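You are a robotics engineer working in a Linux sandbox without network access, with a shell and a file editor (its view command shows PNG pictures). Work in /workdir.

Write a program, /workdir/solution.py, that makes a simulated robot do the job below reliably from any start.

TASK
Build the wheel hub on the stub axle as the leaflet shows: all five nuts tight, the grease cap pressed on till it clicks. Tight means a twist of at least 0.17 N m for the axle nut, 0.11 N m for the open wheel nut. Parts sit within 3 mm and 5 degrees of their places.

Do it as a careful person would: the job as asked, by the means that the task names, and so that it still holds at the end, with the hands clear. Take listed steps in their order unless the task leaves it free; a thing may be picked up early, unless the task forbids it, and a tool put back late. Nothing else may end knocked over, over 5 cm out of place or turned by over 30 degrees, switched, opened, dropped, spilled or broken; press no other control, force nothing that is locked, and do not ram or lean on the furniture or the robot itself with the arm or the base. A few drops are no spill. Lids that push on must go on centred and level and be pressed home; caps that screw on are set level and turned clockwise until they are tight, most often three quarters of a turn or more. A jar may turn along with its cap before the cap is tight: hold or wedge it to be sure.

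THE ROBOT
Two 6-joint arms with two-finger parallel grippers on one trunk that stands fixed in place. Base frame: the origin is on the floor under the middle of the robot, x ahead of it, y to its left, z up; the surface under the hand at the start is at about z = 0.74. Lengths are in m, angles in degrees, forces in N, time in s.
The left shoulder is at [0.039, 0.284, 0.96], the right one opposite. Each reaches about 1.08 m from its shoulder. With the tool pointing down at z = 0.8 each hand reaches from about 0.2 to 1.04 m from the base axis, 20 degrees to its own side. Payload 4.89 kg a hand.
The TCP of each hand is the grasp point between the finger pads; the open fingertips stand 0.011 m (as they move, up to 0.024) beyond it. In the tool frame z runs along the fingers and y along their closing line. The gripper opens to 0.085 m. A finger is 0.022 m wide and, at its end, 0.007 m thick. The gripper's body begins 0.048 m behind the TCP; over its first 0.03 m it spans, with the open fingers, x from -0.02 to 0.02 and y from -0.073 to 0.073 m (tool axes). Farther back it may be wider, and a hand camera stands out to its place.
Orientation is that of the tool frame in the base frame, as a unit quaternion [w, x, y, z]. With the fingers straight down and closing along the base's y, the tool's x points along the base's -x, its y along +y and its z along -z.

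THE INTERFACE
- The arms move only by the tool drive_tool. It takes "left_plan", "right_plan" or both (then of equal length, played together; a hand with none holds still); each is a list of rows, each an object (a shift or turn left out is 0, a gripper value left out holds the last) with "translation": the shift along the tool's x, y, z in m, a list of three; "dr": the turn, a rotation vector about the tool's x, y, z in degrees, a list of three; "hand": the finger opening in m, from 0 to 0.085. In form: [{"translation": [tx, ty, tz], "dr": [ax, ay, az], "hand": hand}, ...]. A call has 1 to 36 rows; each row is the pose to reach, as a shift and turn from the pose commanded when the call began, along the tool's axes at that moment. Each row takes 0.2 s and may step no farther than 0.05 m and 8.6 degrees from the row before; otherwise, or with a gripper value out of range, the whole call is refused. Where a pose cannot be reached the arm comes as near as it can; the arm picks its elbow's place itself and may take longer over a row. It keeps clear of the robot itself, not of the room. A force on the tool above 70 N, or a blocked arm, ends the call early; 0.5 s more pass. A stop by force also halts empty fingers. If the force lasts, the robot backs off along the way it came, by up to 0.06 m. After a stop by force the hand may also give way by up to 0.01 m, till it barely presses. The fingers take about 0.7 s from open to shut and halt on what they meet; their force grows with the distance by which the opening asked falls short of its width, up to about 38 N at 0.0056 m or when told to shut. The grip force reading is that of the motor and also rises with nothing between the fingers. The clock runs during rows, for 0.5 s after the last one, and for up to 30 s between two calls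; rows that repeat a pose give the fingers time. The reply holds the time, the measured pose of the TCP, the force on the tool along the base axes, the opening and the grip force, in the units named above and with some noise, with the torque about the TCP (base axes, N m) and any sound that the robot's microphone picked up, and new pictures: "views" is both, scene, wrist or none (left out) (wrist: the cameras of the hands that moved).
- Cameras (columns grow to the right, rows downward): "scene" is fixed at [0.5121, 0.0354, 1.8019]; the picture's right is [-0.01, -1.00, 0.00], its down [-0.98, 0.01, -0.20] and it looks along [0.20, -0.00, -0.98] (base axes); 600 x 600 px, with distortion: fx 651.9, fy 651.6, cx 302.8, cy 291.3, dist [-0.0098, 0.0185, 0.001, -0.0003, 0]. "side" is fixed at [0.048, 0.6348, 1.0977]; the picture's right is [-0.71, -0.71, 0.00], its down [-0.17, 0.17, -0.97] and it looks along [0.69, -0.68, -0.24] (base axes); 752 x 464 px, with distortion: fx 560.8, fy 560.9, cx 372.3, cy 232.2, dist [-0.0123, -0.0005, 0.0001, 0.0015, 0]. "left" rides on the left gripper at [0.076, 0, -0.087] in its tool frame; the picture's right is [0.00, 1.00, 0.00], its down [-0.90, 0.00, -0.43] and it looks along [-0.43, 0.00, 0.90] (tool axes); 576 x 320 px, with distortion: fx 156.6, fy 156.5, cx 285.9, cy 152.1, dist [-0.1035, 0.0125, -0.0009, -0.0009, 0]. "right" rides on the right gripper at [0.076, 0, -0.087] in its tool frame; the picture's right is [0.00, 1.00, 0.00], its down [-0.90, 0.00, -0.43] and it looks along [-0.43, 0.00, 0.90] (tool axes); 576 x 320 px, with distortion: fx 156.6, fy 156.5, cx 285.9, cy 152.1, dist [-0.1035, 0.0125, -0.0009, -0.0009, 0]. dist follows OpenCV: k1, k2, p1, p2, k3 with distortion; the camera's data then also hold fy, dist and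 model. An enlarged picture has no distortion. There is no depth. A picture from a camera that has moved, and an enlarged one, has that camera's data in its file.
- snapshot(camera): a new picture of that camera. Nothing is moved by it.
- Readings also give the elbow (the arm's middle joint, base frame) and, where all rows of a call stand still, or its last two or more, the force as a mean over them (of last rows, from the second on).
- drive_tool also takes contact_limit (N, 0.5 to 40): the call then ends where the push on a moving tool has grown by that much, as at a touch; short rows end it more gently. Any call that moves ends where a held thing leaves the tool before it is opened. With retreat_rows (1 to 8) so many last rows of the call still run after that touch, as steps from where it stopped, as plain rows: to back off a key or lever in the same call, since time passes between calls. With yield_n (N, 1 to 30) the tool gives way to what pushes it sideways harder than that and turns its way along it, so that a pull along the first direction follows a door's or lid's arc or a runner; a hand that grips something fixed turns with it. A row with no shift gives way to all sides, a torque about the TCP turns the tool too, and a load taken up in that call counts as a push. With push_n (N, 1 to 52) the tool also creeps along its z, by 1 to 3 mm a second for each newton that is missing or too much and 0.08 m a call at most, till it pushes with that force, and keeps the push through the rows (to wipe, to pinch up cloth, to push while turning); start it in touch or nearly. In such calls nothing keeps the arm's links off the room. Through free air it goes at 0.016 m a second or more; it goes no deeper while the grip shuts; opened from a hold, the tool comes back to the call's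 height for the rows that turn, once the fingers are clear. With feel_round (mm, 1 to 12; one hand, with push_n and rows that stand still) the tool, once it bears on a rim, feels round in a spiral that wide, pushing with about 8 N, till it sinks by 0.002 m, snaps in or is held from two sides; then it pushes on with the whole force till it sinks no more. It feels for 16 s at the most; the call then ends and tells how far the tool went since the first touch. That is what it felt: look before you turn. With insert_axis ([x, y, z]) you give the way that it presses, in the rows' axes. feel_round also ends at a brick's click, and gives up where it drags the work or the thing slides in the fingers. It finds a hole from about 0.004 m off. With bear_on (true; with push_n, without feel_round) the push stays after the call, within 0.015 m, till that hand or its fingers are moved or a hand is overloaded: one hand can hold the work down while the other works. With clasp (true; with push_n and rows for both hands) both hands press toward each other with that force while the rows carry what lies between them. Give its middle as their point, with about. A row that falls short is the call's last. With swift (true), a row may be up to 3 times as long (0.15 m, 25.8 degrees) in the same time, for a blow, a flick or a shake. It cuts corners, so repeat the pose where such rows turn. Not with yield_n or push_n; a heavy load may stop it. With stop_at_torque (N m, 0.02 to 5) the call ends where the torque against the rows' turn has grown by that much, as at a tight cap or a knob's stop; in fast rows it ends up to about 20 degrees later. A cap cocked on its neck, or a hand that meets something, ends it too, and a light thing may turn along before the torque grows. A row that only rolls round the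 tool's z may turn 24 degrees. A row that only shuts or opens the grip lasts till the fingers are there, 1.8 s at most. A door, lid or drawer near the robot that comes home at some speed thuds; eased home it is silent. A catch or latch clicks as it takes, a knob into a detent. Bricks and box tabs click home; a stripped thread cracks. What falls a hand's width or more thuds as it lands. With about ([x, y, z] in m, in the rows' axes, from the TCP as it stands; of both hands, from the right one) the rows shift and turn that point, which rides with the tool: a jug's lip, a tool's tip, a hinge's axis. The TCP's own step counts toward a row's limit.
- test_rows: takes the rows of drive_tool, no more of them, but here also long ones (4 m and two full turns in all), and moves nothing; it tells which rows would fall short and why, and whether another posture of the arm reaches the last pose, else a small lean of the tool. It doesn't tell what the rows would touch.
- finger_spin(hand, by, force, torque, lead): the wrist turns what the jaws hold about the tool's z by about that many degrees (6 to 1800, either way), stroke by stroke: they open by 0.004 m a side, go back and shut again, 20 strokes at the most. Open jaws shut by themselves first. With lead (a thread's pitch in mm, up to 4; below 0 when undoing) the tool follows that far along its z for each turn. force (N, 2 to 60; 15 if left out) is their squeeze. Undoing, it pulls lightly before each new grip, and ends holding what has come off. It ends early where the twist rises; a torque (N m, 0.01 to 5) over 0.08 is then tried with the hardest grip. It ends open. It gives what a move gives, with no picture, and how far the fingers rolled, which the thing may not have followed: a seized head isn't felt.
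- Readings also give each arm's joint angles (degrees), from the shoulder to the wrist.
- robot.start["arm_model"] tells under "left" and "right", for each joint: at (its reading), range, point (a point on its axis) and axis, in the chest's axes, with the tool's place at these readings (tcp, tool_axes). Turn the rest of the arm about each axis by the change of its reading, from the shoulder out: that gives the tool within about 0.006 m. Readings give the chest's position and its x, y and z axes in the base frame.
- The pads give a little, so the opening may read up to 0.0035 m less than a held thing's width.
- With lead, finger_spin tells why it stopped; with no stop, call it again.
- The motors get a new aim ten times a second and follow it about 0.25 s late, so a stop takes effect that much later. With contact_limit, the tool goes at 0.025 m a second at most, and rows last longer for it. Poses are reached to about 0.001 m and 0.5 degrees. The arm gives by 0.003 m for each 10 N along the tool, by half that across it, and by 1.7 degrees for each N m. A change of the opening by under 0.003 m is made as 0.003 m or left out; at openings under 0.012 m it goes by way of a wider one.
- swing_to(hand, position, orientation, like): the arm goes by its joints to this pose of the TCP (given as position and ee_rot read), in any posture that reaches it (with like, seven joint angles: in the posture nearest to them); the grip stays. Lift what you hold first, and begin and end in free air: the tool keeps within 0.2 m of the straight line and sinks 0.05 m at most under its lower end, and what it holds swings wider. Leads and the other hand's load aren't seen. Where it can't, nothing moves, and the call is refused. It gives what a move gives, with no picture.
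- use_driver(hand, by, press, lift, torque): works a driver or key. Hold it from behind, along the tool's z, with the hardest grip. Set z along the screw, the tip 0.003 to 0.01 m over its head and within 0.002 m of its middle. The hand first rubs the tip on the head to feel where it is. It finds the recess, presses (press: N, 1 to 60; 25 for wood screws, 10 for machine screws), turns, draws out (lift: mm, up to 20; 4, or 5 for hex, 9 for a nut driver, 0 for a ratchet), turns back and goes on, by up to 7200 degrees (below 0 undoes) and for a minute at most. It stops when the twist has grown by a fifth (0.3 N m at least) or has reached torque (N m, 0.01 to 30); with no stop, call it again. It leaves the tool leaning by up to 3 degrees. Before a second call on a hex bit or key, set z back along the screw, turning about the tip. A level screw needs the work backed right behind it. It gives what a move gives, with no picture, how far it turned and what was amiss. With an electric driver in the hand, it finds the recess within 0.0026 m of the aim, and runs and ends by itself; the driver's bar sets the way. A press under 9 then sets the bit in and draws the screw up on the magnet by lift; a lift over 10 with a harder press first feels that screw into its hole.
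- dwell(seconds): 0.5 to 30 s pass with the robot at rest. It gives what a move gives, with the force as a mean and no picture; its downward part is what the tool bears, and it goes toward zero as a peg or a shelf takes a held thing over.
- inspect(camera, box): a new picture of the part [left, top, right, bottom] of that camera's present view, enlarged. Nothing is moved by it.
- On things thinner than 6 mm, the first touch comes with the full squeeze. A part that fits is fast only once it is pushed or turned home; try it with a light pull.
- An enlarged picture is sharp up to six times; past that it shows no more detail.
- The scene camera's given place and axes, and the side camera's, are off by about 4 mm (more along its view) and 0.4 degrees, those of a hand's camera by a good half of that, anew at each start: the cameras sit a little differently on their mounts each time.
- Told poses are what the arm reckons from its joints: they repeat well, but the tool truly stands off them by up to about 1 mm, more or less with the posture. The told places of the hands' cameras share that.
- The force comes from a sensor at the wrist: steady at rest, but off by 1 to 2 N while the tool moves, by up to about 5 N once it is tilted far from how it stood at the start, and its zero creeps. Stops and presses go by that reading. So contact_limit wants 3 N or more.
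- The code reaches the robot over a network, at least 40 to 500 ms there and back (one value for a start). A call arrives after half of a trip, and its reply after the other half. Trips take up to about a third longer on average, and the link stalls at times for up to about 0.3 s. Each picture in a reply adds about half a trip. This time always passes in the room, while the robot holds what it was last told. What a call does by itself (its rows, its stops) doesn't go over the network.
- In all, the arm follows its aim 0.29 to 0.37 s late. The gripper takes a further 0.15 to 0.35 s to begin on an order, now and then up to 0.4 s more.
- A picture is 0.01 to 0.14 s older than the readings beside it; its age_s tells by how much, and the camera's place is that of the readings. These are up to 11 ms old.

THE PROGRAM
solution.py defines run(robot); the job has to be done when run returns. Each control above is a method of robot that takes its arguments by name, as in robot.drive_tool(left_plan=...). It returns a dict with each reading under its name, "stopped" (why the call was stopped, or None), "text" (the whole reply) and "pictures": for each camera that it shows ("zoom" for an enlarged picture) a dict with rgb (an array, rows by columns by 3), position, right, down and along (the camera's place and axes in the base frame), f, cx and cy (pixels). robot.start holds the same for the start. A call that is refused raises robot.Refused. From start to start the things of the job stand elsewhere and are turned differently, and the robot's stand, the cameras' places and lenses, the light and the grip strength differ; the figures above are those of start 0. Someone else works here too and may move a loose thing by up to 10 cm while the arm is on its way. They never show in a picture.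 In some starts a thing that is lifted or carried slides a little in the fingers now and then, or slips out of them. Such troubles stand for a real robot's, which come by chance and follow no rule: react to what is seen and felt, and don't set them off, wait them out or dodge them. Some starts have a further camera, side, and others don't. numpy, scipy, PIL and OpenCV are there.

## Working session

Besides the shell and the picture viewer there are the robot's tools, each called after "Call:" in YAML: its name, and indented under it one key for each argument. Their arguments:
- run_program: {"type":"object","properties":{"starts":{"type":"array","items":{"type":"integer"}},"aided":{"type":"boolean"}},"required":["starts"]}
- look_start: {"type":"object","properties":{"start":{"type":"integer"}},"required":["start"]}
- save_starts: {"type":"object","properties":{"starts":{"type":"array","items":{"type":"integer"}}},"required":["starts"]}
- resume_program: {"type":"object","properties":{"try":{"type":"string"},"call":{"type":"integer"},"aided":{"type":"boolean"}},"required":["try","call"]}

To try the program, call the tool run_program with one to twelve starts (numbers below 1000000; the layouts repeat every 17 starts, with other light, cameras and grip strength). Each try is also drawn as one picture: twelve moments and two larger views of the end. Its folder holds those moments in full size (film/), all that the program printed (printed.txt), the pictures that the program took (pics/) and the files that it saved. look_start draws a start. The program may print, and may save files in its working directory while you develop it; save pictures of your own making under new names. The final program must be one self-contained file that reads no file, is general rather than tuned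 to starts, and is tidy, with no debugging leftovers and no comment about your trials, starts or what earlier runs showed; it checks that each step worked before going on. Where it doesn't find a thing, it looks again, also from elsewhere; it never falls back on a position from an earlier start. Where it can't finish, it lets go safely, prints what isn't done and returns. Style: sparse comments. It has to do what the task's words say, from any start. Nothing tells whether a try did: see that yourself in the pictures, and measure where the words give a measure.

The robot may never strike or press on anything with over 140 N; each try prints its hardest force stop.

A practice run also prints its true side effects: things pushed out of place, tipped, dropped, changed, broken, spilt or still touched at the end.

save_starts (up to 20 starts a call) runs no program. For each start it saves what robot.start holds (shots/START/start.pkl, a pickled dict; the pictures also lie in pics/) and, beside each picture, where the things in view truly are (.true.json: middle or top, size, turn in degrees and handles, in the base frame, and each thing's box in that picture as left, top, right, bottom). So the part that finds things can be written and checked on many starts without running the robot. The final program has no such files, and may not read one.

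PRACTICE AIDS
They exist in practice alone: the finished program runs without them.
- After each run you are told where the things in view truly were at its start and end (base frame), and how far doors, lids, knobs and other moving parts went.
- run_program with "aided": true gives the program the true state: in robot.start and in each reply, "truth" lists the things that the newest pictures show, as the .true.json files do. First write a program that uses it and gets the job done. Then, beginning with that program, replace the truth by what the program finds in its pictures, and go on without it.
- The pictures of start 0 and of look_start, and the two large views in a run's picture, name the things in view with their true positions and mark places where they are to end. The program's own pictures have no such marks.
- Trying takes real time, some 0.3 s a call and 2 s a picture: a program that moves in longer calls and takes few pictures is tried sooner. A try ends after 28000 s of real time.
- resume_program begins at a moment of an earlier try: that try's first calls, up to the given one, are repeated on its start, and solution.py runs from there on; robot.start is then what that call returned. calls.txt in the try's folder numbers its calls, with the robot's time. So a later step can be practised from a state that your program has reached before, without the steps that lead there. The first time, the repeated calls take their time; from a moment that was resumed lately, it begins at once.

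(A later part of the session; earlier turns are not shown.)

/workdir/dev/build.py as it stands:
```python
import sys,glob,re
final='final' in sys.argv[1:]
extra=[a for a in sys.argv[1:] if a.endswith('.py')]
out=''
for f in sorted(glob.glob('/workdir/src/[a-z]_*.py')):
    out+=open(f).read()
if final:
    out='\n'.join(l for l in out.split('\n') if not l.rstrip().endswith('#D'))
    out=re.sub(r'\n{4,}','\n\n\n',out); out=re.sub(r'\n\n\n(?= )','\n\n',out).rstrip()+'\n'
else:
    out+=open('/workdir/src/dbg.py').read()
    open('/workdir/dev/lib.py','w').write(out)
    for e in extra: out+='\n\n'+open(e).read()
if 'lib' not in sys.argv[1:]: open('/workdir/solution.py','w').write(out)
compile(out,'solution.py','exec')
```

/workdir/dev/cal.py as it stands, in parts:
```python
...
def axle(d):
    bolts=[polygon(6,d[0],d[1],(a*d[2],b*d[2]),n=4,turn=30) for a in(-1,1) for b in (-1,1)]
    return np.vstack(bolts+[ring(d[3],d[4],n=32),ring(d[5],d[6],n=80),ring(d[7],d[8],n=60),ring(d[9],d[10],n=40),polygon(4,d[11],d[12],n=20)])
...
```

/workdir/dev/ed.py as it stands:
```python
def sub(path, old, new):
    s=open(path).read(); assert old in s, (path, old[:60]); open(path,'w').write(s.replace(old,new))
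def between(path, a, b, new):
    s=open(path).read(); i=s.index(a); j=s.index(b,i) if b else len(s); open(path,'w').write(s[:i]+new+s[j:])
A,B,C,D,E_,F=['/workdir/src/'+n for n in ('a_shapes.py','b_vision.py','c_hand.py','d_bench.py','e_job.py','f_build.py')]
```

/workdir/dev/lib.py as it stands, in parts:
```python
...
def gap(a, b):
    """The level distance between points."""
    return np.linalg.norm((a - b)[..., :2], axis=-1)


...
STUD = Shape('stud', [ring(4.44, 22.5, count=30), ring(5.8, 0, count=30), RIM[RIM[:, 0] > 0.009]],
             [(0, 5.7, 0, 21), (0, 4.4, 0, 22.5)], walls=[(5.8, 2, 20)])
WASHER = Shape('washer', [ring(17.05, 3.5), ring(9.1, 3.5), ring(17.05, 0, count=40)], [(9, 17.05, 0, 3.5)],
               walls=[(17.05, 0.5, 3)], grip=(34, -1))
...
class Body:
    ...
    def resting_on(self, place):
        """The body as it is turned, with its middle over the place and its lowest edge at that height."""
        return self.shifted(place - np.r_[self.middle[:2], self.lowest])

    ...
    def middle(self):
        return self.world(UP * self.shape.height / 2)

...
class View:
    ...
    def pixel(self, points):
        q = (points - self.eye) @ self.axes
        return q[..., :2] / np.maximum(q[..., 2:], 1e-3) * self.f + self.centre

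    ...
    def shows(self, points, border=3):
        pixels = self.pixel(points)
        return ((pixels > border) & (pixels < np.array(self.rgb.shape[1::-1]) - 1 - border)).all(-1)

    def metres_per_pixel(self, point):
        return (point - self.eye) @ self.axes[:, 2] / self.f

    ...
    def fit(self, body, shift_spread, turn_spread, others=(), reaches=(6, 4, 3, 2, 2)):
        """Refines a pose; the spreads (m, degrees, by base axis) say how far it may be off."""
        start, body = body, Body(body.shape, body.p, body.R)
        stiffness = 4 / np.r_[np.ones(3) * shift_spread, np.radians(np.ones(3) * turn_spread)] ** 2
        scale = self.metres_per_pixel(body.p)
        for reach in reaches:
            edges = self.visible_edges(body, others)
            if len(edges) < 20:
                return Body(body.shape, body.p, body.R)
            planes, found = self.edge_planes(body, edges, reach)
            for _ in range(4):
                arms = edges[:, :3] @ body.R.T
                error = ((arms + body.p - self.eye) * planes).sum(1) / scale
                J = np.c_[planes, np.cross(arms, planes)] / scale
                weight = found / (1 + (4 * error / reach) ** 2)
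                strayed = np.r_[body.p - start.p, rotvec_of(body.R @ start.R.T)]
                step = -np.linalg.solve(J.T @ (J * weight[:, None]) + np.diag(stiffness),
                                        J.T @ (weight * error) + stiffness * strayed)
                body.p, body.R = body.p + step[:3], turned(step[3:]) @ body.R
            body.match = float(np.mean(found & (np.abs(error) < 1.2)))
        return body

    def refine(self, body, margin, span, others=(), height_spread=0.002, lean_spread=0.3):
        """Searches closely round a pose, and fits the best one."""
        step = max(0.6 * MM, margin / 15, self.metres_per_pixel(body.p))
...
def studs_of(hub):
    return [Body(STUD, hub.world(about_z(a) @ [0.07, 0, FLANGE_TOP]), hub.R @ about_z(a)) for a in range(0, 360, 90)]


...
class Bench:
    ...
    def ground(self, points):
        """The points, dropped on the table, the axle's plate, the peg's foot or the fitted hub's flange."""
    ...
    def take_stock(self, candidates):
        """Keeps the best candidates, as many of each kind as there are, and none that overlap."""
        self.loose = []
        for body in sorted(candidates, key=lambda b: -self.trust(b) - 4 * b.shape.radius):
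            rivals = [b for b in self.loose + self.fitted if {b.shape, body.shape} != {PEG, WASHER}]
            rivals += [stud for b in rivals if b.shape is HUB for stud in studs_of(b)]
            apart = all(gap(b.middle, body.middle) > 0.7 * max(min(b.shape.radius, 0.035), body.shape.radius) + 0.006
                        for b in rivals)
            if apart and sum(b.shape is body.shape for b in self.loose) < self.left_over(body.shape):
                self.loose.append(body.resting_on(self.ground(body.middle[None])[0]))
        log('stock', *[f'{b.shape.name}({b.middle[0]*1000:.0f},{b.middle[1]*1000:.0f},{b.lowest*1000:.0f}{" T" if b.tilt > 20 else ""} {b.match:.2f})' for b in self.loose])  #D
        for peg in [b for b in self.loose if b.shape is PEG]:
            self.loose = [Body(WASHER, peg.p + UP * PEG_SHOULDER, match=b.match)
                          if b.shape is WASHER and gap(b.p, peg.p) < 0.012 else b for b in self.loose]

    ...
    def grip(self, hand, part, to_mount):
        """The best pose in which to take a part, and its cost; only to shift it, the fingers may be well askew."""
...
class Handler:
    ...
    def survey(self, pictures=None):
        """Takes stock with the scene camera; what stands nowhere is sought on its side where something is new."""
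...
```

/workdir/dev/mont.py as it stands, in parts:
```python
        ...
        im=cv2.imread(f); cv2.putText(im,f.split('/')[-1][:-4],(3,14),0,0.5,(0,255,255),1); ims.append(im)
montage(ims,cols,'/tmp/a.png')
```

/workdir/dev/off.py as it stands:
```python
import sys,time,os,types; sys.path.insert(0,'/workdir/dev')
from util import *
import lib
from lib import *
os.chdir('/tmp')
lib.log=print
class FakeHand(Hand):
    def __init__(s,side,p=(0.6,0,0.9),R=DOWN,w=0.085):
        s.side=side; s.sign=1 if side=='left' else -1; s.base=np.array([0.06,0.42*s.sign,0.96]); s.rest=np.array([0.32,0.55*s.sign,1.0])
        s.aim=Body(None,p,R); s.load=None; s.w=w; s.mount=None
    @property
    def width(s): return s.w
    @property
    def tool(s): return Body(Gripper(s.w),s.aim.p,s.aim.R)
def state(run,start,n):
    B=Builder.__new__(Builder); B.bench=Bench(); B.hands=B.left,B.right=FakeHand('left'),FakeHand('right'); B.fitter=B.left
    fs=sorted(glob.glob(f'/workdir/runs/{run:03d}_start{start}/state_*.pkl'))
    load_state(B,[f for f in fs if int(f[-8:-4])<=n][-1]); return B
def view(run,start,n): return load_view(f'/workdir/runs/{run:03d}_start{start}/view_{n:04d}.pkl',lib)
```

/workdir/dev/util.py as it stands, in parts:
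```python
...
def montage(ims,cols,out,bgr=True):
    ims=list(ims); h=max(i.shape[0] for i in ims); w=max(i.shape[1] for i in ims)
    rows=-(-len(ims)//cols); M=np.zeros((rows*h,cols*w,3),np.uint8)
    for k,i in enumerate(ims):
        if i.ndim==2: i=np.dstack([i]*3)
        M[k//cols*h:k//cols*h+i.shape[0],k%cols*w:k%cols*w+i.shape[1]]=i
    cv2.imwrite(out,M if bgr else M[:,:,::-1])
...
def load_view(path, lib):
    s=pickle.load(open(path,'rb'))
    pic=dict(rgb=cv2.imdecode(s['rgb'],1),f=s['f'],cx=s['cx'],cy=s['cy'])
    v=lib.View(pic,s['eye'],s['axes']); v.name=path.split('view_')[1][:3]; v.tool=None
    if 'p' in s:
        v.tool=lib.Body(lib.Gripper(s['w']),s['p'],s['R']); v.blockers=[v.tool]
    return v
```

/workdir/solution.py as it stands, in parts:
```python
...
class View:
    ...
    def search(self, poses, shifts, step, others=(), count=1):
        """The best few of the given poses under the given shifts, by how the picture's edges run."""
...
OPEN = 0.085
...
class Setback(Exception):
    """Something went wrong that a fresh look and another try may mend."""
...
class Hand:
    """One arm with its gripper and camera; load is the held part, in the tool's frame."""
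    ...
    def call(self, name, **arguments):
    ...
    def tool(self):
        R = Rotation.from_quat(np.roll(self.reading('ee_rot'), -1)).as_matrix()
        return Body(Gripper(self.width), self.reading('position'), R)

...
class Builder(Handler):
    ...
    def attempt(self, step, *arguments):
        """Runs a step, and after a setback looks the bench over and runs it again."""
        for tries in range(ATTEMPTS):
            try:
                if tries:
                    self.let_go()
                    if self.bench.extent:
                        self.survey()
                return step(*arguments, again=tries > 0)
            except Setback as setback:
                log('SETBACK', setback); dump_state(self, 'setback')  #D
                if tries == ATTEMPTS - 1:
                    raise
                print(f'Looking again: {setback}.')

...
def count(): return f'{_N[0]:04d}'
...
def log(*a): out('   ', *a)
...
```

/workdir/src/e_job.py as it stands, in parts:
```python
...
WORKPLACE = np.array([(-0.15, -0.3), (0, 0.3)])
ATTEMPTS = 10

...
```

```bash
cd /workdir && grep -v "^    stock" runs/036_start162/log.txt | head -48 | sed 's/ F \[.*\] w / w /' | cut -c1-200
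```

```text
    ===== survey
[1] 354.1 L drive_ n1 h47  [718.7  99.3 890.2] yaw -15.8 [-2.5 -8.7] w 46.5 g 0.0 
[2] 358.4 L drive_ n17 h85  [ 319.3  549.1 1000.3] yaw 0.2 [-0.1  0.3] w 85.1 g 0.1 
    hub <hub [720.9  99.1 780.1] yaw 44.7 lean [0. 0.] m 0.00> -> <hub [719.4  98.2 782.7] yaw 44.9 lean [ 0.1 -0.3] m 0.86>
    ===== washer
    grip <tool [ 712.2 -152.1  777.2] yaw 168.6 lean [ -7.1 -35.3] m 0.00> room 5.6
[16] 383.7 L drive_ n22 h49  [ 711.9 -151.9  891. ] yaw -11.2 [ -7.2 -34.9] w 49.3 g 0.0 
[17] 387.1 L drive_ n12  {'contact_limit': 8} [ 712.7 -152.1  840.6] yaw -11.3 [ -7.3 -35. ] w 49.3 g 0.0 
    look <washer [ 722.1 -154.1  765.1] yaw -12.0 lean [17.7 88.2] m 0.65> -> <washer [ 730.  -167.8  760.6] yaw -83.6 lean [88.9 13.6] m 0.44> [0.12, 0.18, 0.17, 0.44, 0.35, 0.36, 0.36]
    SETBACK the washer is not where it was seen
[19] 389.4 L drive_ n1 h62  [ 712.7 -152.   840.8] yaw -11.3 [ -7.3 -35.5] w 62.4 g 0.1 
[20] 391.3 L drive_ n5   [ 712.5 -151.9  891.9] yaw -11.3 [ -7.3 -35.5] w 62.4 g 0.1 
[21] 396.6 L drive_ n22 h85  [ 318.5  549.4 1000.7] yaw 0.2 [ 0.2 -0.1] w 85.1 g 0.0 
    hub <hub [720.9  99.1 780.1] yaw 44.9 lean [0. 0.] m 0.00> -> <hub [719.4  98.2 782.7] yaw 44.9 lean [ 0.1 -0.3] m 0.87>
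[35] 419.1 L drive_ n17 h85  [720.7  98.4 905.8] yaw -15.6 [-0.2  0. ] w 85.1 g 0.0 
    spindle <washer [721.1  99.8 830.5] yaw 44.9 lean [-0. -0.] m 0.96> off [0.19 0.65 0.47]
[37] 421.0 L drive_ n2 h85  [720.6  98.6 905.9] yaw -16.0 [0.1 0.1] w 85.1 g 0.0 
    spindle <washer [721.  100.  830.6] yaw 44.9 lean [ 0. -0.] m 0.97> off [0.07 0.87 0.53]
    ===== axle nut
    grip <tool [619.3 185.8 768. ] yaw 147.7 lean [ 0. -0.] m 0.00> room 16.0
[39] 423.5 L drive_ n5 h37  [618.9 185.7 889.8] yaw -32.5 [0.2 0.2] w 37.2 g 0.1 
[40] 427.8 L drive_ n17  {'contact_limit': 8} [619.2 185.5 813.6] yaw -32.5 [0.2 0.2] w 37.2 g 0.0 
    look <axle nut [619.3 185.8 740.1] yaw -2.3 lean [-0. -0.] m 0.95> -> <axle nut [620.7 186.7 741. ] yaw -2.7 lean [ 0. -0.] m 0.97> [0.97]
[42] 429.7 L drive_ n2 h37 {'contact_limit': 8} [621.2 186.7 813.7] yaw -32.5 [0.2 0.3] w 37.2 g 0.1 
[43] 432.6 L drive_ n10  {'contact_limit': 8} [620.8 186.6 768.9] yaw -32.5 [-0.1 -0.1] w 37.2 g 0.2 
[44] 434.4 L drive_ n1 h0  [620.8 186.6 769. ] yaw -32.5 [-0.1 -0.1] w 24.1 g 26.6 
[45] 435.4 L drive_ n1   [620.8 186.6 769. ] yaw -32.5 [-0.1 -0.1] w 24.1 g 26.2 
[46] 438.4 L drive_ n10   [620.5 186.5 893.2] yaw -32.5 [-0.1 -0.1] w 24.1 g 26.8 
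[47] 440.4 L drive_ n5   [720.7  99.1 894. ] yaw -16.1 [-0.1 -0.1] w 24.1 g 26.8 
    load <axle nut [ 0.2  0.  28. ] yaw 150.2 lean [0.  0.1] m 0.97> -> <axle nut [ 0.4  0.  27.9] yaw 150.1 lean [-0.   0.1] m 0.96>
[49] 442.4 L drive_ n3  {'contact_limit': 8} [721.2  99.  884.8] yaw -16.1 [-0.1 -0.1] w 24.1 g 26.8 
[50] 444.2 L drive_ n4  {'contact_limit': 8} [721.2  99.  880.7] yaw -16.1 [-0.1 -0.1] w 24.1 g 26.7 
[51] 446.7 L drive_ n9  {'contact_limit': 6} [720.9  99.3 871.7] yaw -16.1 [-0.1 -0.1] w 24.1 g 26.7 stopped in row 9 (left hand): CONTACT
    lowered <axle nut [720.6  99.4 843.8] yaw 13.8 lean [-0.1  0. ] m 0.96> off [-0.3   0.26] lowest 103.7
[52] 513.8 L finger   {'hand': 'left', 'by': 1800, 'lead': 1.5, 'torque': 0.20800000000000002} [719.9  99.2 867.4] yaw -165.5 [-0.2  0.1] w 37.2 g 0.1 fingers rolled: 1050.0 | strokes: 7
    spindle <axle nut [719.6  99.1 839.2] yaw 44.5 lean [ 0.1 -0.2] m 0.94> off [-1.32  0.02  5.65]
[54] 515.8 L drive_ n2  {'contact_limit': 8} [719.9  99.2 867.5] yaw -165.5 [-0.2  0.1] w 37.2 g 0.0 
[55] 580.9 L finger   {'hand': 'left', 'by': 1800, 'lead': 1.5, 'torque': 0.20800000000000002} [720.1  99.5 863.8] yaw -165.2 [ 0.  -0.1] w 36.4 g 0.1 fingers rolled: 900.0 | strokes: 6
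    spindle <axle nut [719.4  99.3 835.2] yaw 44.8 lean [ 0.1 -0.1] m 0.94> off [-0.13  0.15  1.66]
[57] 583.0 L drive_ n2  {'contact_limit': 8} [720.1  99.5 863.8] yaw -165.2 [ 0.  -0.1] w 36.4 g 0.1 
[58] 618.6 L finger   {'hand': 'left', 'by': 1800, 'lead': 1.5, 'torque': 0.20800000000000002} [720.2  99.3 862.2] yaw -35.5 [0.2 0.2] w 37.2 g 0.0 fingers rolled: 202.0 | strokes: 4 | stopped: the tw
    spindle <axle nut [720.4  99.2 834.6] yaw 54.3 lean [ 0. -0.] m 0.91> off [ 0.95 -0.1   1.08]
[60] 620.6 L drive_ n2  {'contact_limit': 8} [720.2  99.3 862.2] yaw -35.5 [0.2 0.2] w 37.2 g 0.0 
[61] 621.8 L drive_ n1   [720.1  99.3 862.2] yaw -35.5 [0.2 0.2] w 37.2 g 0.1 
[62] 622.9 L drive_ n1   [720.1  99.3 862.2] yaw -35.5 [0.2 0.2] w 37.2 g 0.0 
[63] 624.1 L drive_ n1   [720.1  99.3 862.2] yaw -35.5 [0.2 0.2] w 37.2 g 0.0 
[64] 625.8 L drive_ n1 h0  [720.2  99.3 862.2] yaw -35.5 [0.2 0.2] w 24.1 g 27.1 
[65] 626.9 L drive_ n1   [720.2  99.3 862.2] yaw -35.5 [0.2 0.2] w 24.1 g 26.8 
```

Call:
resume_program:
  try: "034_start162"
  call: 167

```text
start 162: the program ran to its end; ended at 1006 s after 382 calls; force stops 0; side effects: none; picture: runs/037_start162/film.png
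truly, at the start (base frame, m): sealed bearing middle [0.651, -0.113, 0.747], turned -54.0 degrees; sealed bearing middle [0.729, -0.059, 0.747], turned -85.0 degrees; spacer tube middle [0.828, 0.056, 0.751], turned -89.0 degrees; wheel hub middle [0.685, 0.317, 0.766], turned 175.0 degrees; thrust washer middle [0.748, -0.144, 0.759], turned -94.0 degrees; axle nut middle [0.62, 0.187, 0.747], turned 118.0 degrees; grease cap middle [0.815, -0.063, 0.756], turned 174.0 degrees; open wheel nut middle [0.61, 0.075, 0.749], turned -161.0 degrees; open wheel nut middle [0.613, 0.128, 0.749], turned -143.0 degrees; open wheel nut middle [0.764, -0.278, 0.749], turned 92.0 degrees; open wheel nut middle [0.628, -0.193, 0.749], turned -43.0 degrees; washer peg middle [0.748, -0.144, 0.751], turned -94.0 degrees
truly, at the end (base frame, m): sealed bearing middle [0.72, 0.1, 0.823], turned -62.0 degrees; wheel hub middle [0.72, 0.1, 0.806], turned 180.0 degrees; thrust washer middle [0.671, 0.125, 0.805], turned 37.0 degrees; axle nut middle [0.62, 0.187, 0.747], turned 118.0 degrees; grease cap middle [0.815, -0.063, 0.756], turned 174.0 degrees; open wheel nut middle [0.564, 0.06, 0.749], turned -170.0 degrees; open wheel nut middle [0.564, 0.15, 0.749], turned -150.0 degrees; open wheel nut middle [0.764, -0.278, 0.749], turned 92.0 degrees; open wheel nut middle [0.628, -0.193, 0.749], turned -43.0 degrees
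Looking again: the washer is not where it was seen.
Looking again: the washer is not where it was seen.
Looking again: the washer is not where it was seen.
Looking again: the washer is not where it was seen.
Looking again: the washer is not where it was seen.
Looking again: the washer is not where it was seen.
Looking again: the washer is not where it was seen.
Looking again: the washer is not where it was seen.
Looking again: the washer is not where it was seen.
Not done: washer, axle nut (the washer is not where it was seen).
```

```bash
cd /workdir && grep -v "^    stock" runs/037_start162/log.txt | sed '/===== axle nut/,$d' | head -60 | sed 's/ F \[.*\] w / w /' | cut -c1-200
```

```text
    ===== survey
[1] 359.3 L drive_ n6 h85  [268.4 396.3 969.3] yaw 12.3 [-0.9 -2.5] w 85.1 g 0.1 left hand out of reach, approached as far as the arm can: row 1 (row 1: the arm would meet the robot's body; short by 0
    hub <hub [720.9  99.1 780.1] yaw 44.7 lean [0. 0.] m 0.00> -> <hub [719.5  98.2 782.5] yaw 44.9 lean [ 0.1 -0.3] m 0.87>
    ===== washer
    grip <tool [ 710.1 -128.   768.1] yaw 172.0 lean [ -6.3 -44.6] m 0.00> room 2.5
[15] 379.2 L drive_ n6 h85  [268.4 396.3 969.3] yaw 12.3 [-0.9 -2.5] w 85.1 g 0.1 left hand out of reach, approached as far as the arm can: row 1 (row 1: the arm would meet the robot's body; short by 
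[16] 383.6 R drive_ n16 h49  [ 710.8 -127.9  890.4] yaw -8.3 [ -6.4 -44.4] w 49.3 g 0.1 
[17] 387.2 R drive_ n13  {'contact_limit': 8} [ 710.6 -128.2  832.3] yaw -8.3 [ -6.4 -44.4] w 49.3 g 0.1 
    look <washer [ 721.8 -129.6  757.1] yaw -6.8 lean [12.6 89.1] m 0.64> -> <washer [ 718.5 -129.3  748.3] yaw 3.4 lean [ 9.1 26.4] m 0.45> [0.24, 0.34, 0.31, 0.43, 0.45, 0.45, 0.45]
    SETBACK the washer is not where it was seen
[19] 389.4 R drive_ n1 h62  [ 710.6 -128.2  832.3] yaw -8.3 [ -6.4 -44.4] w 62.4 g 0.0 
[20] 390.5 L drive_ n6 h85  [269.1 397.1 969.9] yaw 12.3 [-0.9 -2.5] w 85.1 g 0.0 left hand out of reach, approached as far as the arm can: row 1 (row 1: the arm would meet the robot's body; short by 
[21] 392.4 R drive_ n5   [ 710.4 -128.1  889.8] yaw -8.3 [ -6.4 -44.4] w 62.4 g 0.0 
[22] 396.5 R drive_ n16 h85  [ 320.9 -550.8  999.9] yaw 0.1 [ 0.  -0.2] w 85.1 g 0.1 
    hub <hub [720.9  99.1 780.1] yaw 44.9 lean [0. 0.] m 0.00> -> <hub [719.4  98.2 782.5] yaw 44.9 lean [ 0.1 -0.3] m 0.86>
[36] 418.9 L drive_ n15 h85  [718.5  96.7 903.7] yaw -16.2 [ 0.2 -0. ] w 85.1 g 0.1 
    spindle <washer [718.9  97.1 837. ] yaw 44.9 lean [-0.  -0.1] m 0.31> off [-2.   -2.    6.93]
[38] 422.3 L drive_ n9 h85  [720.8  99.8 906.2] yaw 43.8 [0.1 0. ] w 85.1 g 0.1 
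    spindle <washer [722.5  97.6 828.9] yaw 41.5 lean [-0.   0.3] m 0.52> off [ 1.55 -1.57 -1.14]
    grip <tool [ 720.9 -178.3  777.2] yaw -93.6 lean [35.9 -2.3] m 0.00> room 5.6
[40] 427.3 L drive_ n17 h85  [320.4 550.1 999.9] yaw 0.1 [-0.1 -0. ] w 85.1 g 0.2 
[41] 431.6 R drive_ n17 h49  [ 720.7 -178.5  890.8] yaw 86.7 [35.7 -2.2] w 49.3 g 0.0 
[42] 434.9 R drive_ n12  {'contact_limit': 8} [ 720.6 -178.6  840.3] yaw 86.7 [35.8 -2.3] w 49.3 g 0.0 
    look <washer [ 721.3 -171.7  765.1] yaw 84.5 lean [-89.8   5.7] m 0.75> -> <washer [ 721.2 -177.7  770.7] yaw 175.9 lean [ -9.6 -89.4] m 0.64> [0.24, 0.25, 0.39, 0.64, 0.49, 0.21, 0.43]
    grip <tool [ 711.1 -176.6  782.8] yaw 173.9 lean [ -3.9 -35.8] m 0.00> room 9.4
[44] 437.5 R drive_ n5   [ 721.  -178.6  891.1] yaw 86.7 [35.8 -2.3] w 49.3 g 0.1 
[45] 442.4 R drive_ n20 h49  [ 711.7 -177.3  890.7] yaw -6.3 [ -3.6 -35.8] w 49.3 g 0.0 
[46] 445.6 R drive_ n11  {'contact_limit': 8} [ 711.2 -176.7  845.5] yaw -6.3 [ -3.7 -35.8] w 49.3 g 0.1 
    look <washer [ 721.2 -177.7  770.7] yaw 175.9 lean [ -9.6 -89.4] m 0.64> -> <washer [ 727.1 -172.4  761.2] yaw 84.6 lean [-89.7   5.7] m 0.60> [0.16, 0.16, 0.14, 0.6, 0.45, 0.18, 0.2]
    SETBACK the washer is not where it was seen
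[48] 448.0 R drive_ n1 h62  [ 711.2 -176.7  845.6] yaw -6.2 [ -4.1 -35.8] w 62.4 g 0.0 
[49] 449.9 R drive_ n5   [ 711.3 -176.5  891.5] yaw -6.2 [ -4.1 -35.8] w 62.4 g 0.1 
[50] 453.8 R drive_ n15 h85  [ 320.3 -549.5 1000.6] yaw -0.0 [-0.1  0.1] w 85.1 g 0.2 
    hub <hub [720.9  99.1 780.1] yaw 44.9 lean [0. 0.] m 0.00> -> <hub [719.4  98.2 782.5] yaw 44.9 lean [ 0.1 -0.3] m 0.86>
[64] 477.9 L drive_ n17 h85  [720.9  99.2 906.1] yaw -16.0 [0.1 0.2] w 85.1 g 0.2 
    spindle <washer [720.2 100.7 840.9] yaw 44.9 lean [-0.3  0.4] m 0.33> off [-0.71  1.57 10.8 ]
[66] 481.2 L drive_ n9 h85  [720.7  99.3 906.2] yaw 44.0 [-0.2  0.2] w 85.1 g 0.0 
    spindle <washer [722.5  97.7 829. ] yaw 41.1 lean [ 0.3 -0.2] m 0.49> off [ 1.57 -1.47 -1.05]
[68] 484.6 L drive_ n10 h85  [670.5 -20.6 940. ] yaw -26.0 [-0.  -0.1] w 85.1 g 0.0 
[75] 492.8 L drive_ n8 h85  [671.5 259.3 939.8] yaw -3.2 [-0.  -0.1] w 85.1 g 0.0 
[80] 500.5 L drive_ n14 h85  [ 620.8 -250.9  939.6] yaw -41.8 [-0.1  0. ] w 85.1 g 0.1 
[87] 508.8 L drive_ n12 h85  [821.2  99.6 940.2] yaw -14.3 [-0.1  0.2] w 85.1 g 0.1 
[94] 519.0 L drive_ n19 h85  [670.5 -21.2 939.4] yaw 123.9 [-0.  -0.3] w 85.1 g 0.0 
[101] 527.1 L drive_ n9 h85  [671.1 259.3 940. ] yaw 146.6 [-0.1 -0.1] w 85.1 g 0.1 
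[108] 536.1 L drive_ n14 h85  [ 621.3 -251.5  939.8] yaw 108.2 [ 0. -0.] w 85.1 g 0.0 
[115] 544.0 L drive_ n12 h85  [821.3  99.8 940.1] yaw 136.1 [0.3 0. ] w 85.1 g 0.0 
    grip <tool [493.8 170.4 769.2] yaw -83.1 lean [35.7  4.3] m 0.00> room 12.5
[122] 555.0 L drive_ n19 h85  [319.5 549.4 999.9] yaw 0.1 [ 0. -0.] w 85.1 g 0.0 
[123] 559.9 R drive_ n20 h49  [493.1 170.7 892. ] yaw 96.9 [35.6  4.4] w 49.3 g 0.3 
[124] 563.4 R drive_ n13  {'contact_limit': 8} [493.2 170.6 833.5] yaw 96.9 [35.6  4.4] w 49.3 g 0.0 
    look <washer [493.1 176.9 757.1] yaw 100.3 lean [-89.3 -10.8] m 0.71> -> <washer [495.3 176.8 757.5] yaw 176.9 lean [ -3.8 -89.8] m 0.45> [0.27, 0.25, 0.2, 0.45, 0.44, 0.38, 0.39]
    SETBACK the washer is not where it was seen
[126] 565.5 R drive_ n1 h62  [493.2 170.6 833.5] yaw 96.9 [35.6  4.4] w 62.4 g 0.1 
[127] 567.4 R drive_ n5   [493.5 170.6 891.7] yaw 96.9 [35.6  4.4] w 62.4 g 0.2 
[128] 572.3 R drive_ n20 h85  [ 319.5 -549.9  998.9] yaw 0.0 [0.1 0.1] w 85.1 g 0.0 
    hub <hub [720.9  99.1 780.1] yaw 44.9 lean [0. 0.] m 0.00> -> <hub [719.4  98.2 782.5] yaw 44.9 lean [ 0.1 -0.3] m 0.86>
[142] 595.4 L drive_ n17 h85  [720.6  99.  906. ] yaw -15.9 [-0.1  0. ] w 85.1 g 0.1 
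    spindle <washer [718.9  97.4 837.5] yaw 44.9 lean [-0.2  0. ] m 0.36> off [-1.95 -1.76  7.45]
[144] 598.7 L drive_ n9 h85  [720.5  99.  905.8] yaw 43.9 [-0.2 -0.2] w 85.1 g 0.0 
    spindle <washer [722.5  97.8 829.1] yaw 49.3 lean [0.2 0. ] m 0.51> off [ 1.57 -1.37 -0.99]
```

```bash
cd /workdir && grep "stock" runs/037_start162/log.txt | sed 's/wheel nut([^)]*) *//g; s/axle nut([^)]*) *//; s/grease cap([^)]*) *//' | uniq | head -12; python3 - <<'EOF'
import sys,glob; sys.path.insert(0,'/workdir/dev')
from off import *
T=np.array([0.671,0.125,0.805])
ims=[]
for f in sorted(glob.glob('/workdir/runs/037_start162/view_*.pkl')):
    n=int(f.split('view_')[1][:4])
    if n>121: continue
    v=load_view(f,lib)
    if v.shows(T[None],30)[0] and not (14<n<68):
        u=v.pixel(T).astype(int); r=int(0.05/v.metres_per_pixel(T))
        im=cv2.getRectSubPix(v.rgb,(2*r,2*r),tuple(map(float,u)))[:,:,::-1]
        im=cv2.resize(im,(220,220),interpolation=cv2.INTER_CUBIC); cv2.putText(im,f[-12:-4],(3,14),0,.5,(0,0,255))
        ims.append(im)
print(len(ims))
montage(ims[:12],6,'/tmp/a.png')
EOF
```

```text
    stock peg(749,-146,740 0.83) washer(751,-149,748 0.50)
    stock peg(749,-146,740 0.83) washer(720,-129,740 T 0.64)
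    stock peg(749,-146,740 0.84) 
    stock peg(749,-146,740 0.84) washer(721,-170,748 T 0.75)
    stock peg(749,-146,740 0.82) 
    stock peg(749,-146,740 0.82) washer(718,-154,740 T 0.64)
    stock peg(749,-146,740 0.82) washer(486,-194,740 T 0.66)
    stock peg(749,-146,740 0.82) washer(494,-92,740 T 0.68)
    stock peg(749,-146,740 0.82) washer(493,179,740 T 0.71)
    stock peg(749,-146,740 0.83) 
    stock peg(749,-146,740 0.83) washer(718,-154,740 T 0.58)
    stock peg(749,-146,740 0.84) 
14
```

View /tmp/a.png

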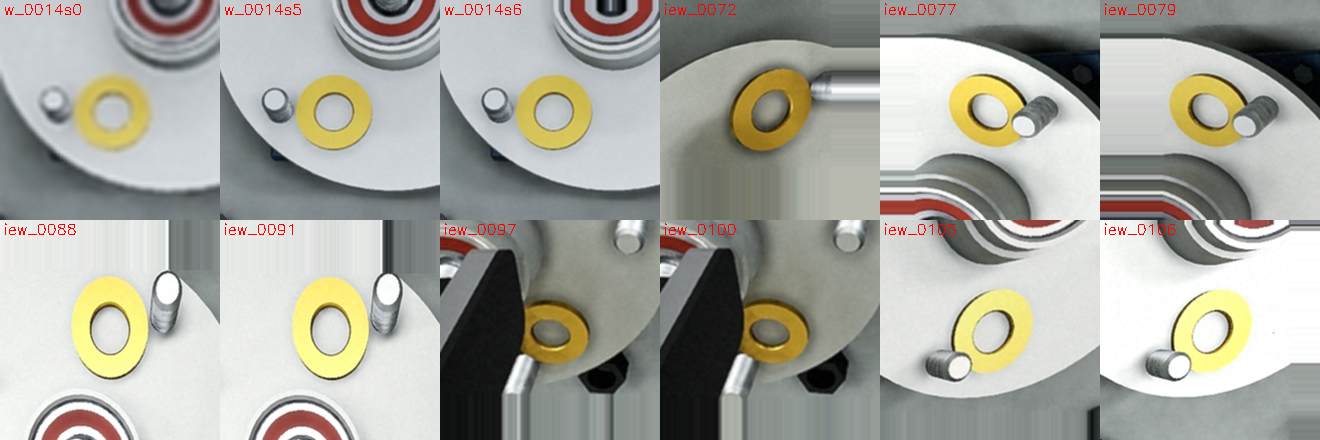

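```bash
cd /workdir && cat > /tmp/t4.py <<'EOF'
import sys,glob; sys.path.insert(0,'/workdir/dev')
from off import *
B=state(34,162,165); b=B.bench
def pics(d,n):
    out=[]
    for k in range(13):
        s=pickle.load(open(f'/workdir/runs/{d}/view_{n:04d}s{k}.pkl','rb'))
        out.append(dict(rgb=cv2.imdecode(s['rgb'],1),f=s['f'],cx=s['cx'],cy=s['cy'],position=s['eye']+B.scene_error,right=s['axes'][:,0],down=s['axes'][:,1],along=s['axes'][:,2]))
    return out
lib.keep=lambda *a:None
B.first_tiles=pics('034_start162',21)[1:]
B.survey(pics('037_start162',14))
print('stud radius',STUD.radius)
ws=sorted([c for c in B.candidates if c.shape is WASHER],key=lambda c:-c.match)
for w in ws[:6]: print(w, min(gap(s.p,w.middle) for s in studs_of(b.hub)))
w=ws[0].resting_on(b.ground(ws[0].middle[None])[0]); b.loose=[x for x in b.loose if x.shape is not WASHER]+[w]
for h in B.hands:
  for m in (True,False):
    g,c=b.grip(h,w,m); print(h.side,m,g,c,g and (g.room,g.shape.opening))
EOF
python3 /tmp/t4.py 2>&1 | cut -c1-250 | tail -12; cat dev/dropcover.py
```

```text
stock grease cap(816,-64,740 0.91) axle nut(619,186,740 0.94) wheel nut(563,148,740 0.95) wheel nut(628,-195,740 0.95) peg(749,-146,740 0.83) wheel nut(766,-281,740 0.94) wheel nut(564,58,740 0.92) washer(720,-129,740 T 0.64)
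stud radius 0.02994505236178875
<washer [670.4 123.7 801.6] yaw -0.0 lean [-0.  0.] m 0.81> 0.02507039888825762
<washer [670.4 123.6 801.6] yaw -0.0 lean [-0.  0.] m 0.80> 0.02508947120321016
<washer [ 721.8 -129.6  765.1] yaw -6.8 lean [12.6 89.1] m 0.64> 0.18560086761405845
<washer [ 746.2 -155.2  765.4] yaw -2.9 lean [ 2.8 89.9] m 0.62> 0.20599242254785421
<washer [ 721.8 -129.6  765.1] yaw -7.9 lean [13.4 89. ] m 0.62> 0.18559148153843025
<washer [ 722.1 -154.1  765.8] yaw -11.3 lean [16.6 88.5] m 0.61> 0.2093506819223692
left True <tool [670.4 123.7 824.5] yaw 120.0 lean [ 0. -0.] m 0.00> 20.04675831938183 (np.float64(0.0049999999999999975), np.float64(0.04708418628724152))
left False <tool [670.4 123.7 824.5] yaw 120.0 lean [ 0. -0.] m 0.00> 20.04675831938183 (np.float64(0.0049999999999999975), np.float64(0.04708418628724152))
right True <tool [670.4 123.7 824.5] yaw 120.0 lean [ 0. -0.] m 0.00> 21.482596243296655 (np.float64(0.0049999999999999975), np.float64(0.04708418628724152))
right False <tool [670.4 123.7 824.5] yaw 120.0 lean [ 0. -0.] m 0.00> 21.482596243296655 (np.float64(0.0049999999999999975), np.float64(0.04708418628724152))
import sys; sys.path.insert(0,'/workdir/dev')
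from off import *
lib.log=lambda *a:None
rng=np.random.default_rng(int(sys.argv[1]))
need={'inner bearing':BEARING,'spacer':SPACER,'outer bearing':BEARING,'axle nut':AXLE_NUT,'grease cap':CAP,'wheel nut 1':WHEEL_NUT,'wheel nut 3':WHEEL_NUT}
tot={}; bad=[]
for run,s in [(22,s) for s in range(75,87)]+[(23,s) for s in range(87,92)]:
    tags={}
    for f in sorted(glob.glob(f'/workdir/runs/{run:03d}_start{s}/state_*.pkl')): tags.setdefault(pickle.load(open(f,'rb'))['tag'],int(f[-8:-4]))
    for tag,sh in need.items():
        for k in range(8):
            B=state(run,s,tags[tag]); b=B.bench
            ps=[x for x in b.loose if x.shape is sh]; part=ps[rng.integers(len(ps))]
            f=max(0,rng.uniform(-0.6,1))
            p=part.p+f*(b.axle.p-part.p)+np.r_[rng.normal(0,0.06,2),0]
            if p[0]<b.axle.p[0]-0.23: continue
            p=b.ground(np.r_[p[:2],0][None])[0]
            if b.hub and gap(p,b.axle.p)<0.075: continue
            L=lying(sh); new=L[rng.integers(len(L))] if sh in (SPACER,WHEEL_NUT,AXLE_NUT) and rng.random()<0.7 else part
            new=new.resting_on(p); part.p,part.R=new.p,new.R
            if min(clearance(part.world(sh.edges[:,:3]),[x]) for x in b.around(part))<-0.0005: continue
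            if b.grip(B.left,part,True)[0]: r='.'
            elif (c:=min(b.grip(h,part,False)[1] for h in B.hands))<200: r='s'
            elif c<np.inf: r='r%d'%(c//200)
            elif any(b.grip(h,t,False)[0] for t in b.hindrances(B.hands,part) for h in B.hands): r='h'
            else:
                r='G'; print(s,tag,'lies' if part.lies else 'up',(part.middle*1000).round(),'R',round(gap(part.middle,b.axle.p)*1000),'bear',round(bearing_of(part.middle-b.axle.p)),'base',round(min(gap(part.p,h.base) for h in B.hands)*1000),'leaflet',round(b.leaflet.distance(part.middle[None])[0]*1000),'peg',[round(gap(x.p,part.p)*1000) for x in b.loose if x.shape is PEG],flush=True)
                bad.append((run,s,tags[tag],[x is part for x in b.loose].index(True),part.p,part.R))
            tot[r]=tot.get(r,0)+1
print(tot); pickle.dump(bad,open(f'/tmp/bad{sys.argv[1]}.pkl','wb'))
```

```bash
cd /workdir && cat > /tmp/e5.py <<'EOF'
import sys; sys.path.insert(0,'/workdir/dev')
from ed import *
sub(D,'''            apart = all(gap(b.middle, body.middle) > 0.7 * max(min(b.shape.radius, 0.035), body.shape.radius) + 0.006
                        for b in rivals)
''','''            sizes = [0 if b.shape is STUD else min(b.shape.radius, 0.035) for b in rivals]
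            apart = all(gap(b.middle, body.middle) > 0.7 * max(size, body.shape.radius) + 0.006
                        for b, size in zip(rivals, sizes))
''')
sub(B,'''            body.match = float(np.mean(found & (np.abs(error) < 1.2)))
        return body
''','''            body.match = float(np.mean(found & (np.abs(error) < 1.2)))
        if body.shape is WASHER and body.lies:
            body.match **= 2  # on edge it is little more than two lines, like many a thing
        return body
''')
EOF
python3 /tmp/e5.py && python3 dev/build.py lib && python3 /tmp/t4.py 2>&1 | grep stock | cut -c1-250; python3 /tmp/t1.py 2>&1 | grep -v "^hub\|^left\|^right\|^[0-9]" | sed 's/look.*-> //' | head -9 | cut -c1-130; cat dev/x_drop.py | head -50; grep -h -B1 "SETBACK.*slipped" runs/03[0134]_start*/log.txt | grep -o "drive_ n[0-9]* .*\] yaw\|stopped in row [0-9]*" | paste - - | cut -c1-90 | head -40
```

```text
stock grease cap(816,-64,740 0.91) axle nut(619,186,740 0.94) wheel nut(563,148,740 0.95) wheel nut(628,-195,740 0.95) peg(749,-146,740 0.83) wheel nut(766,-281,740 0.94) wheel nut(564,58,740 0.92) washer(670,124,802 0.81)
stock grease cap(816,-64,740 0.91) peg(749,-146,740 0.84) wheel nut(628,-195,740 0.95) wheel nut(563,148,740 0.94) wheel nut(766,-
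stock washer(729,-33,740 T 0.97) grease cap(816,-64,740 0.91) peg(749,-146,740 0.84) wheel nut(628,-195,740 0.95) wheel nut(563,14
<washer [726.9 -33.4 757.1] yaw 17.5 lean [-23.3  86.9] m 0.97> [ 0.73 -0.03  0.76] 89.9602323044114
<washer [727.3 -32.6 756.9] yaw 16.5 lean [-23.6  86.8] m 1.00> [0.35, 0.42, 1.0]
<washer [726.8 -32.5 756.9] yaw -166.6 lean [ 23.5 -86.8] m 0.93> [0.29, 0.33, 0.93]
<washer [726.7 -32.3 756.8] yaw -167.8 lean [ 23.6 -86.8] m 0.93> [0.37, 0.35, 0.93]
<washer [726.5 -31.4 756.9] yaw 16.2 lean [-22.6  86.9] m 0.84> [0.33, 0.36, 0.8, 0.8, 0.84, 0.32, 0.46]
<washer [726.5 -31.2 755.8] yaw 16.6 lean [-22.5  87. ] m 0.90> [0.33, 0.35, 0.87, 0.9, 0.9]
<washer [724.9 -32.1 755.4] yaw 12.8 lean [-23.4  86.7] m 0.83> [0.54, 0.46, 0.82, 0.83, 0.82, 0.72, 0.72]
def hook(B, steps):
    def truth_of(shape):
        names = {'bearing':'sealed bearing','spacer':'spacer tube','hub':'wheel hub','washer':'thrust washer','axle nut':'axle nut','grease cap':'grease cap','wheel nut':'open wheel nut'}
        t = B.left.robot.snapshot(camera='scene')['truth']
        t = t['things'] if isinstance(t, dict) else t
        return [(x['centre'], x.get('tilt')) for x in t if x['name'] == names[shape.name]]
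    def drops(again):
        rng = np.random.default_rng(int(B.bench.axle.p[0] * 1e7) % 1000)
        shapes = [CAP, SPACER, WHEEL_NUT, WASHER, AXLE_NUT, BEARING]
        for k in rng.permutation(6)[:5]:
            shape = shapes[k]
            log('##### drop', shape.name)
            try:
                B.attempt(lambda again: B.fetch(shape))
                h = B.left
                places = B.bench.free_places(shape, B.bench.axle.p + (-0.02, -0.2, 0), h)
                place = places[rng.integers(min(len(places), 8))]
                yaw = h.heading(place) + rng.uniform(-40, 40)
                R = attitude(yaw) @ turned((0, np.radians(rng.uniform(35, 65)), 0))
                if h.wrist(place + UP * 0.15, R) is None: R = attitude(yaw)
                B.travel(h, place + UP * 0.17, R)
                h.move(place + UP * rng.uniform(0.07, 0.11), R)
                h.load = None; h.stay(3, OPEN); h.stay(10)
                B.park(h)
                log('##### dropped at', place * 1000, 'truth', truth_of(shape))
                first = [True]
                def recover(again):
                    if first.pop() if first else False: raise Setback('dropped on purpose')
                    B.fetch(shape)
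                    pose = h.holding(np.r_[h.tool.p[:2], B.bench.level + 0.07], h.heading(h.tool.p))
                    B.travel(h, pose.p, pose.R); h.look_at_load()
                    B.set_down(h)
                others = [b for b in B.bench.loose if b.shape is shape]
                def only_dropped(again):
                    import copy
                    for b in B.bench.loose:
                        if b.shape is shape and any(gap(b.p, o.p) < 0.012 for o in others): b.shape = copy.copy(shape)
                    recover(again)
                B.attempt(only_dropped)
                B.park(h); log('##### recovered', shape.name, truth_of(shape)); print('recovered', shape.name)
                B.survey()
            except Setback as e:
                log('##### FAILED', shape.name, e, truth_of(shape)); print('FAILED', shape.name, e)
                B.let_go(); B.survey()
    return steps[:1] + [('drops', drops)]
drive_ n10   [773.8 -78.5 892.2] yaw	stopped in row 10
drive_ n10   [ 703.1 -105.6  897.6] yaw	stopped in row 10
drive_ n10   [790.9 -45.8 896.8] yaw	stopped in row 10
drive_ n10   [ 746.7 -105.   897.6] yaw	stopped in row 10
drive_ n5   [ 768.7 -160.2  821.7] yaw	stopped in row 5
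drive_ n5   [ 766.9 -162.7  822. ] yaw	stopped in row 5
drive_ n10   [695.5  94.3 875.1] yaw	stopped in row 8
drive_ n13   [642.1  74.4 896.9] yaw	stopped in row 10
drive_ n10   [581.5  26.1 865.6] yaw	stopped in row 7
drive_ n5   [ 737.7 -124.6  821.3] yaw	stopped in row 5
drive_ n6   [749.1   4.7 837.9] yaw	stopped in row 6
drive_ n22  {'contact_limit': 6} [821.7 150.1 878. ] yaw	stopped in row 4
drive_ n10   [547.8 -65.3 843.4] yaw	stopped in row 6
drive_ n10   [778.8 -61.9 897.4] yaw	stopped in row 10
drive_ n10   [762.5 -92.  843. ] yaw	stopped in row 6
drive_ n7   [829.3  79.7 838.3] yaw	stopped in row 5
drive_ n10   [760.4  13.6 836.9] yaw	stopped in row 6
drive_ n5   [ 768.7 -160.2  821.4] yaw	stopped in row 5
drive_ n5   [ 697.1 -166.1  821.4] yaw	stopped in row 5
drive_ n5   [812.7 145.1 896.7] yaw	stopped in row 5
drive_ n5   [ 851.3 -137.6  820.8] yaw	stopped in row 5
drive_ n10   [ 553.6 -160.7  856.3] yaw	stopped in row 7
drive_ n5   [ 782.2 -135.1  818.5] yaw	stopped in row 5
drive_ n12   [726.5  39.9 890.5] yaw	stopped in row 9
drive_ n5   [ 889.7 -119.4  820.7] yaw	stopped in row 5
drive_ n5   [770.8 -76.6 814.5] yaw	stopped in row 5
drive_ n4   [772.3 -75.5 822.5] yaw	stopped in row 4
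drive_ n10   [787.2 -44.4 842. ] yaw	stopped in row 6
drive_ n5   [787.6 -35.5 835.2] yaw	stopped in row 4
```

```bash
cd /workdir && cat > dev/x_slip.py <<'EOF'
def hook(B, steps):
    names = {'bearing':'sealed bearing','spacer':'spacer tube','hub':'wheel hub','washer':'thrust washer','axle nut':'axle nut','grease cap':'grease cap','wheel nut':'open wheel nut'}
    S = dict(armed=False, last=None, rng=None)
    move0, survey0, attempt0, bring0 = Hand.move, B.survey, B.attempt, B.bring_over
    def truth_of(name):
        t = B.fitter.robot.snapshot(camera='scene').get('truth') or []
        t = t['things'] if isinstance(t, dict) else t
        return [np.round(np.array(x['centre']) * 1000).astype(int).tolist() for x in t if x['name'] == names[name]]
    def move(h, p, R=None, step=0.04, opening=None, **o):
        if S.get('carrying') and S['armed'] and h.load:
            rng = S['rng']; far = gap(np.array(p), h.aim.p) > 0.03
            if far or rng.random() < 0.25:
                rows = h.rows(np.array(p, float), h.aim.R if R is None else R, step)[:30]
                k = int(rng.integers(0, max(1, len(rows) - 2))) if far else max(0, len(rows) - 3)
                rows = (rows + rows[-1:] * 3)[:k + 4]
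                plan = h.plan(rows)
                for r in plan[h.side + '_plan'][k:]: r['hand'] = min(OPEN, h.width + 0.008)
                name = h.load.shape.name
                h.call('drive_tool', **plan); h.aim = h.tool; h.load = None
                S['armed'], S['last'] = False, name
                log('##### DROP', name, (h.tool.p * 1000).round())
                raise Setback(f'test drop {name}')
        return move0(h, p, R, step, opening, **o)
    def bring(p, yaw):
        S['carrying'] = True
        try: return bring0(p, yaw)
        finally: S['carrying'] = False
    def survey(pictures=None):
        survey0(pictures)
        if S['last']: log('##### TRUTH', S['last'], truth_of(S['last']), 'axle', (B.bench.axle.p * 1000).round())
    def attempt(step, *a):
        if B.bench.axle and not S['rng']: S['rng'] = np.random.default_rng(int(B.bench.axle.p[0] * 1e8) % 100000)
        S['armed'], S['last'] = bool(S['rng']), None
        return attempt0(step, *a)
    Hand.move, B.survey, B.attempt, B.bring_over = move, survey, attempt, bring
    return steps
EOF
cat > dev/slipsum.py <<'EOF'
import sys,re,glob
for run in sys.argv[1:]:
    n=0
    for d in sorted(glob.glob(f'/workdir/runs/{int(run):03d}_start*'),key=lambda s:int(s.split('start')[1])):
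        L=open(d+'/log.txt').read(); n+=L.count('##### DROP')
        for sec in L.split('=====')[1:]:
            sb=[s for s in re.findall(r'SETBACK (.*)',sec) if not s.startswith('test')]
            if sb:
                tr=re.findall(r'##### TRUTH (.*)',sec); first=re.search(r'\[(\d+)\]',sec)
                short={}
                for s in sb: short[s]=short.get(s,0)+1
                print(d.split('start')[1],sec.split('\n')[0].strip(),'@',first and first.group(1),short,tr[0][:150] if tr else '')
    print('drops',n)
EOF
sed -i 's/^ATTEMPTS = 10/ATTEMPTS = 10/' src/e_job.py; python3 dev/build.py dev/x_slip.py && sed -i "s/^                print(f'Looking again: {setback}.')/                pass/" solution.py
```

```text
(no output)
```

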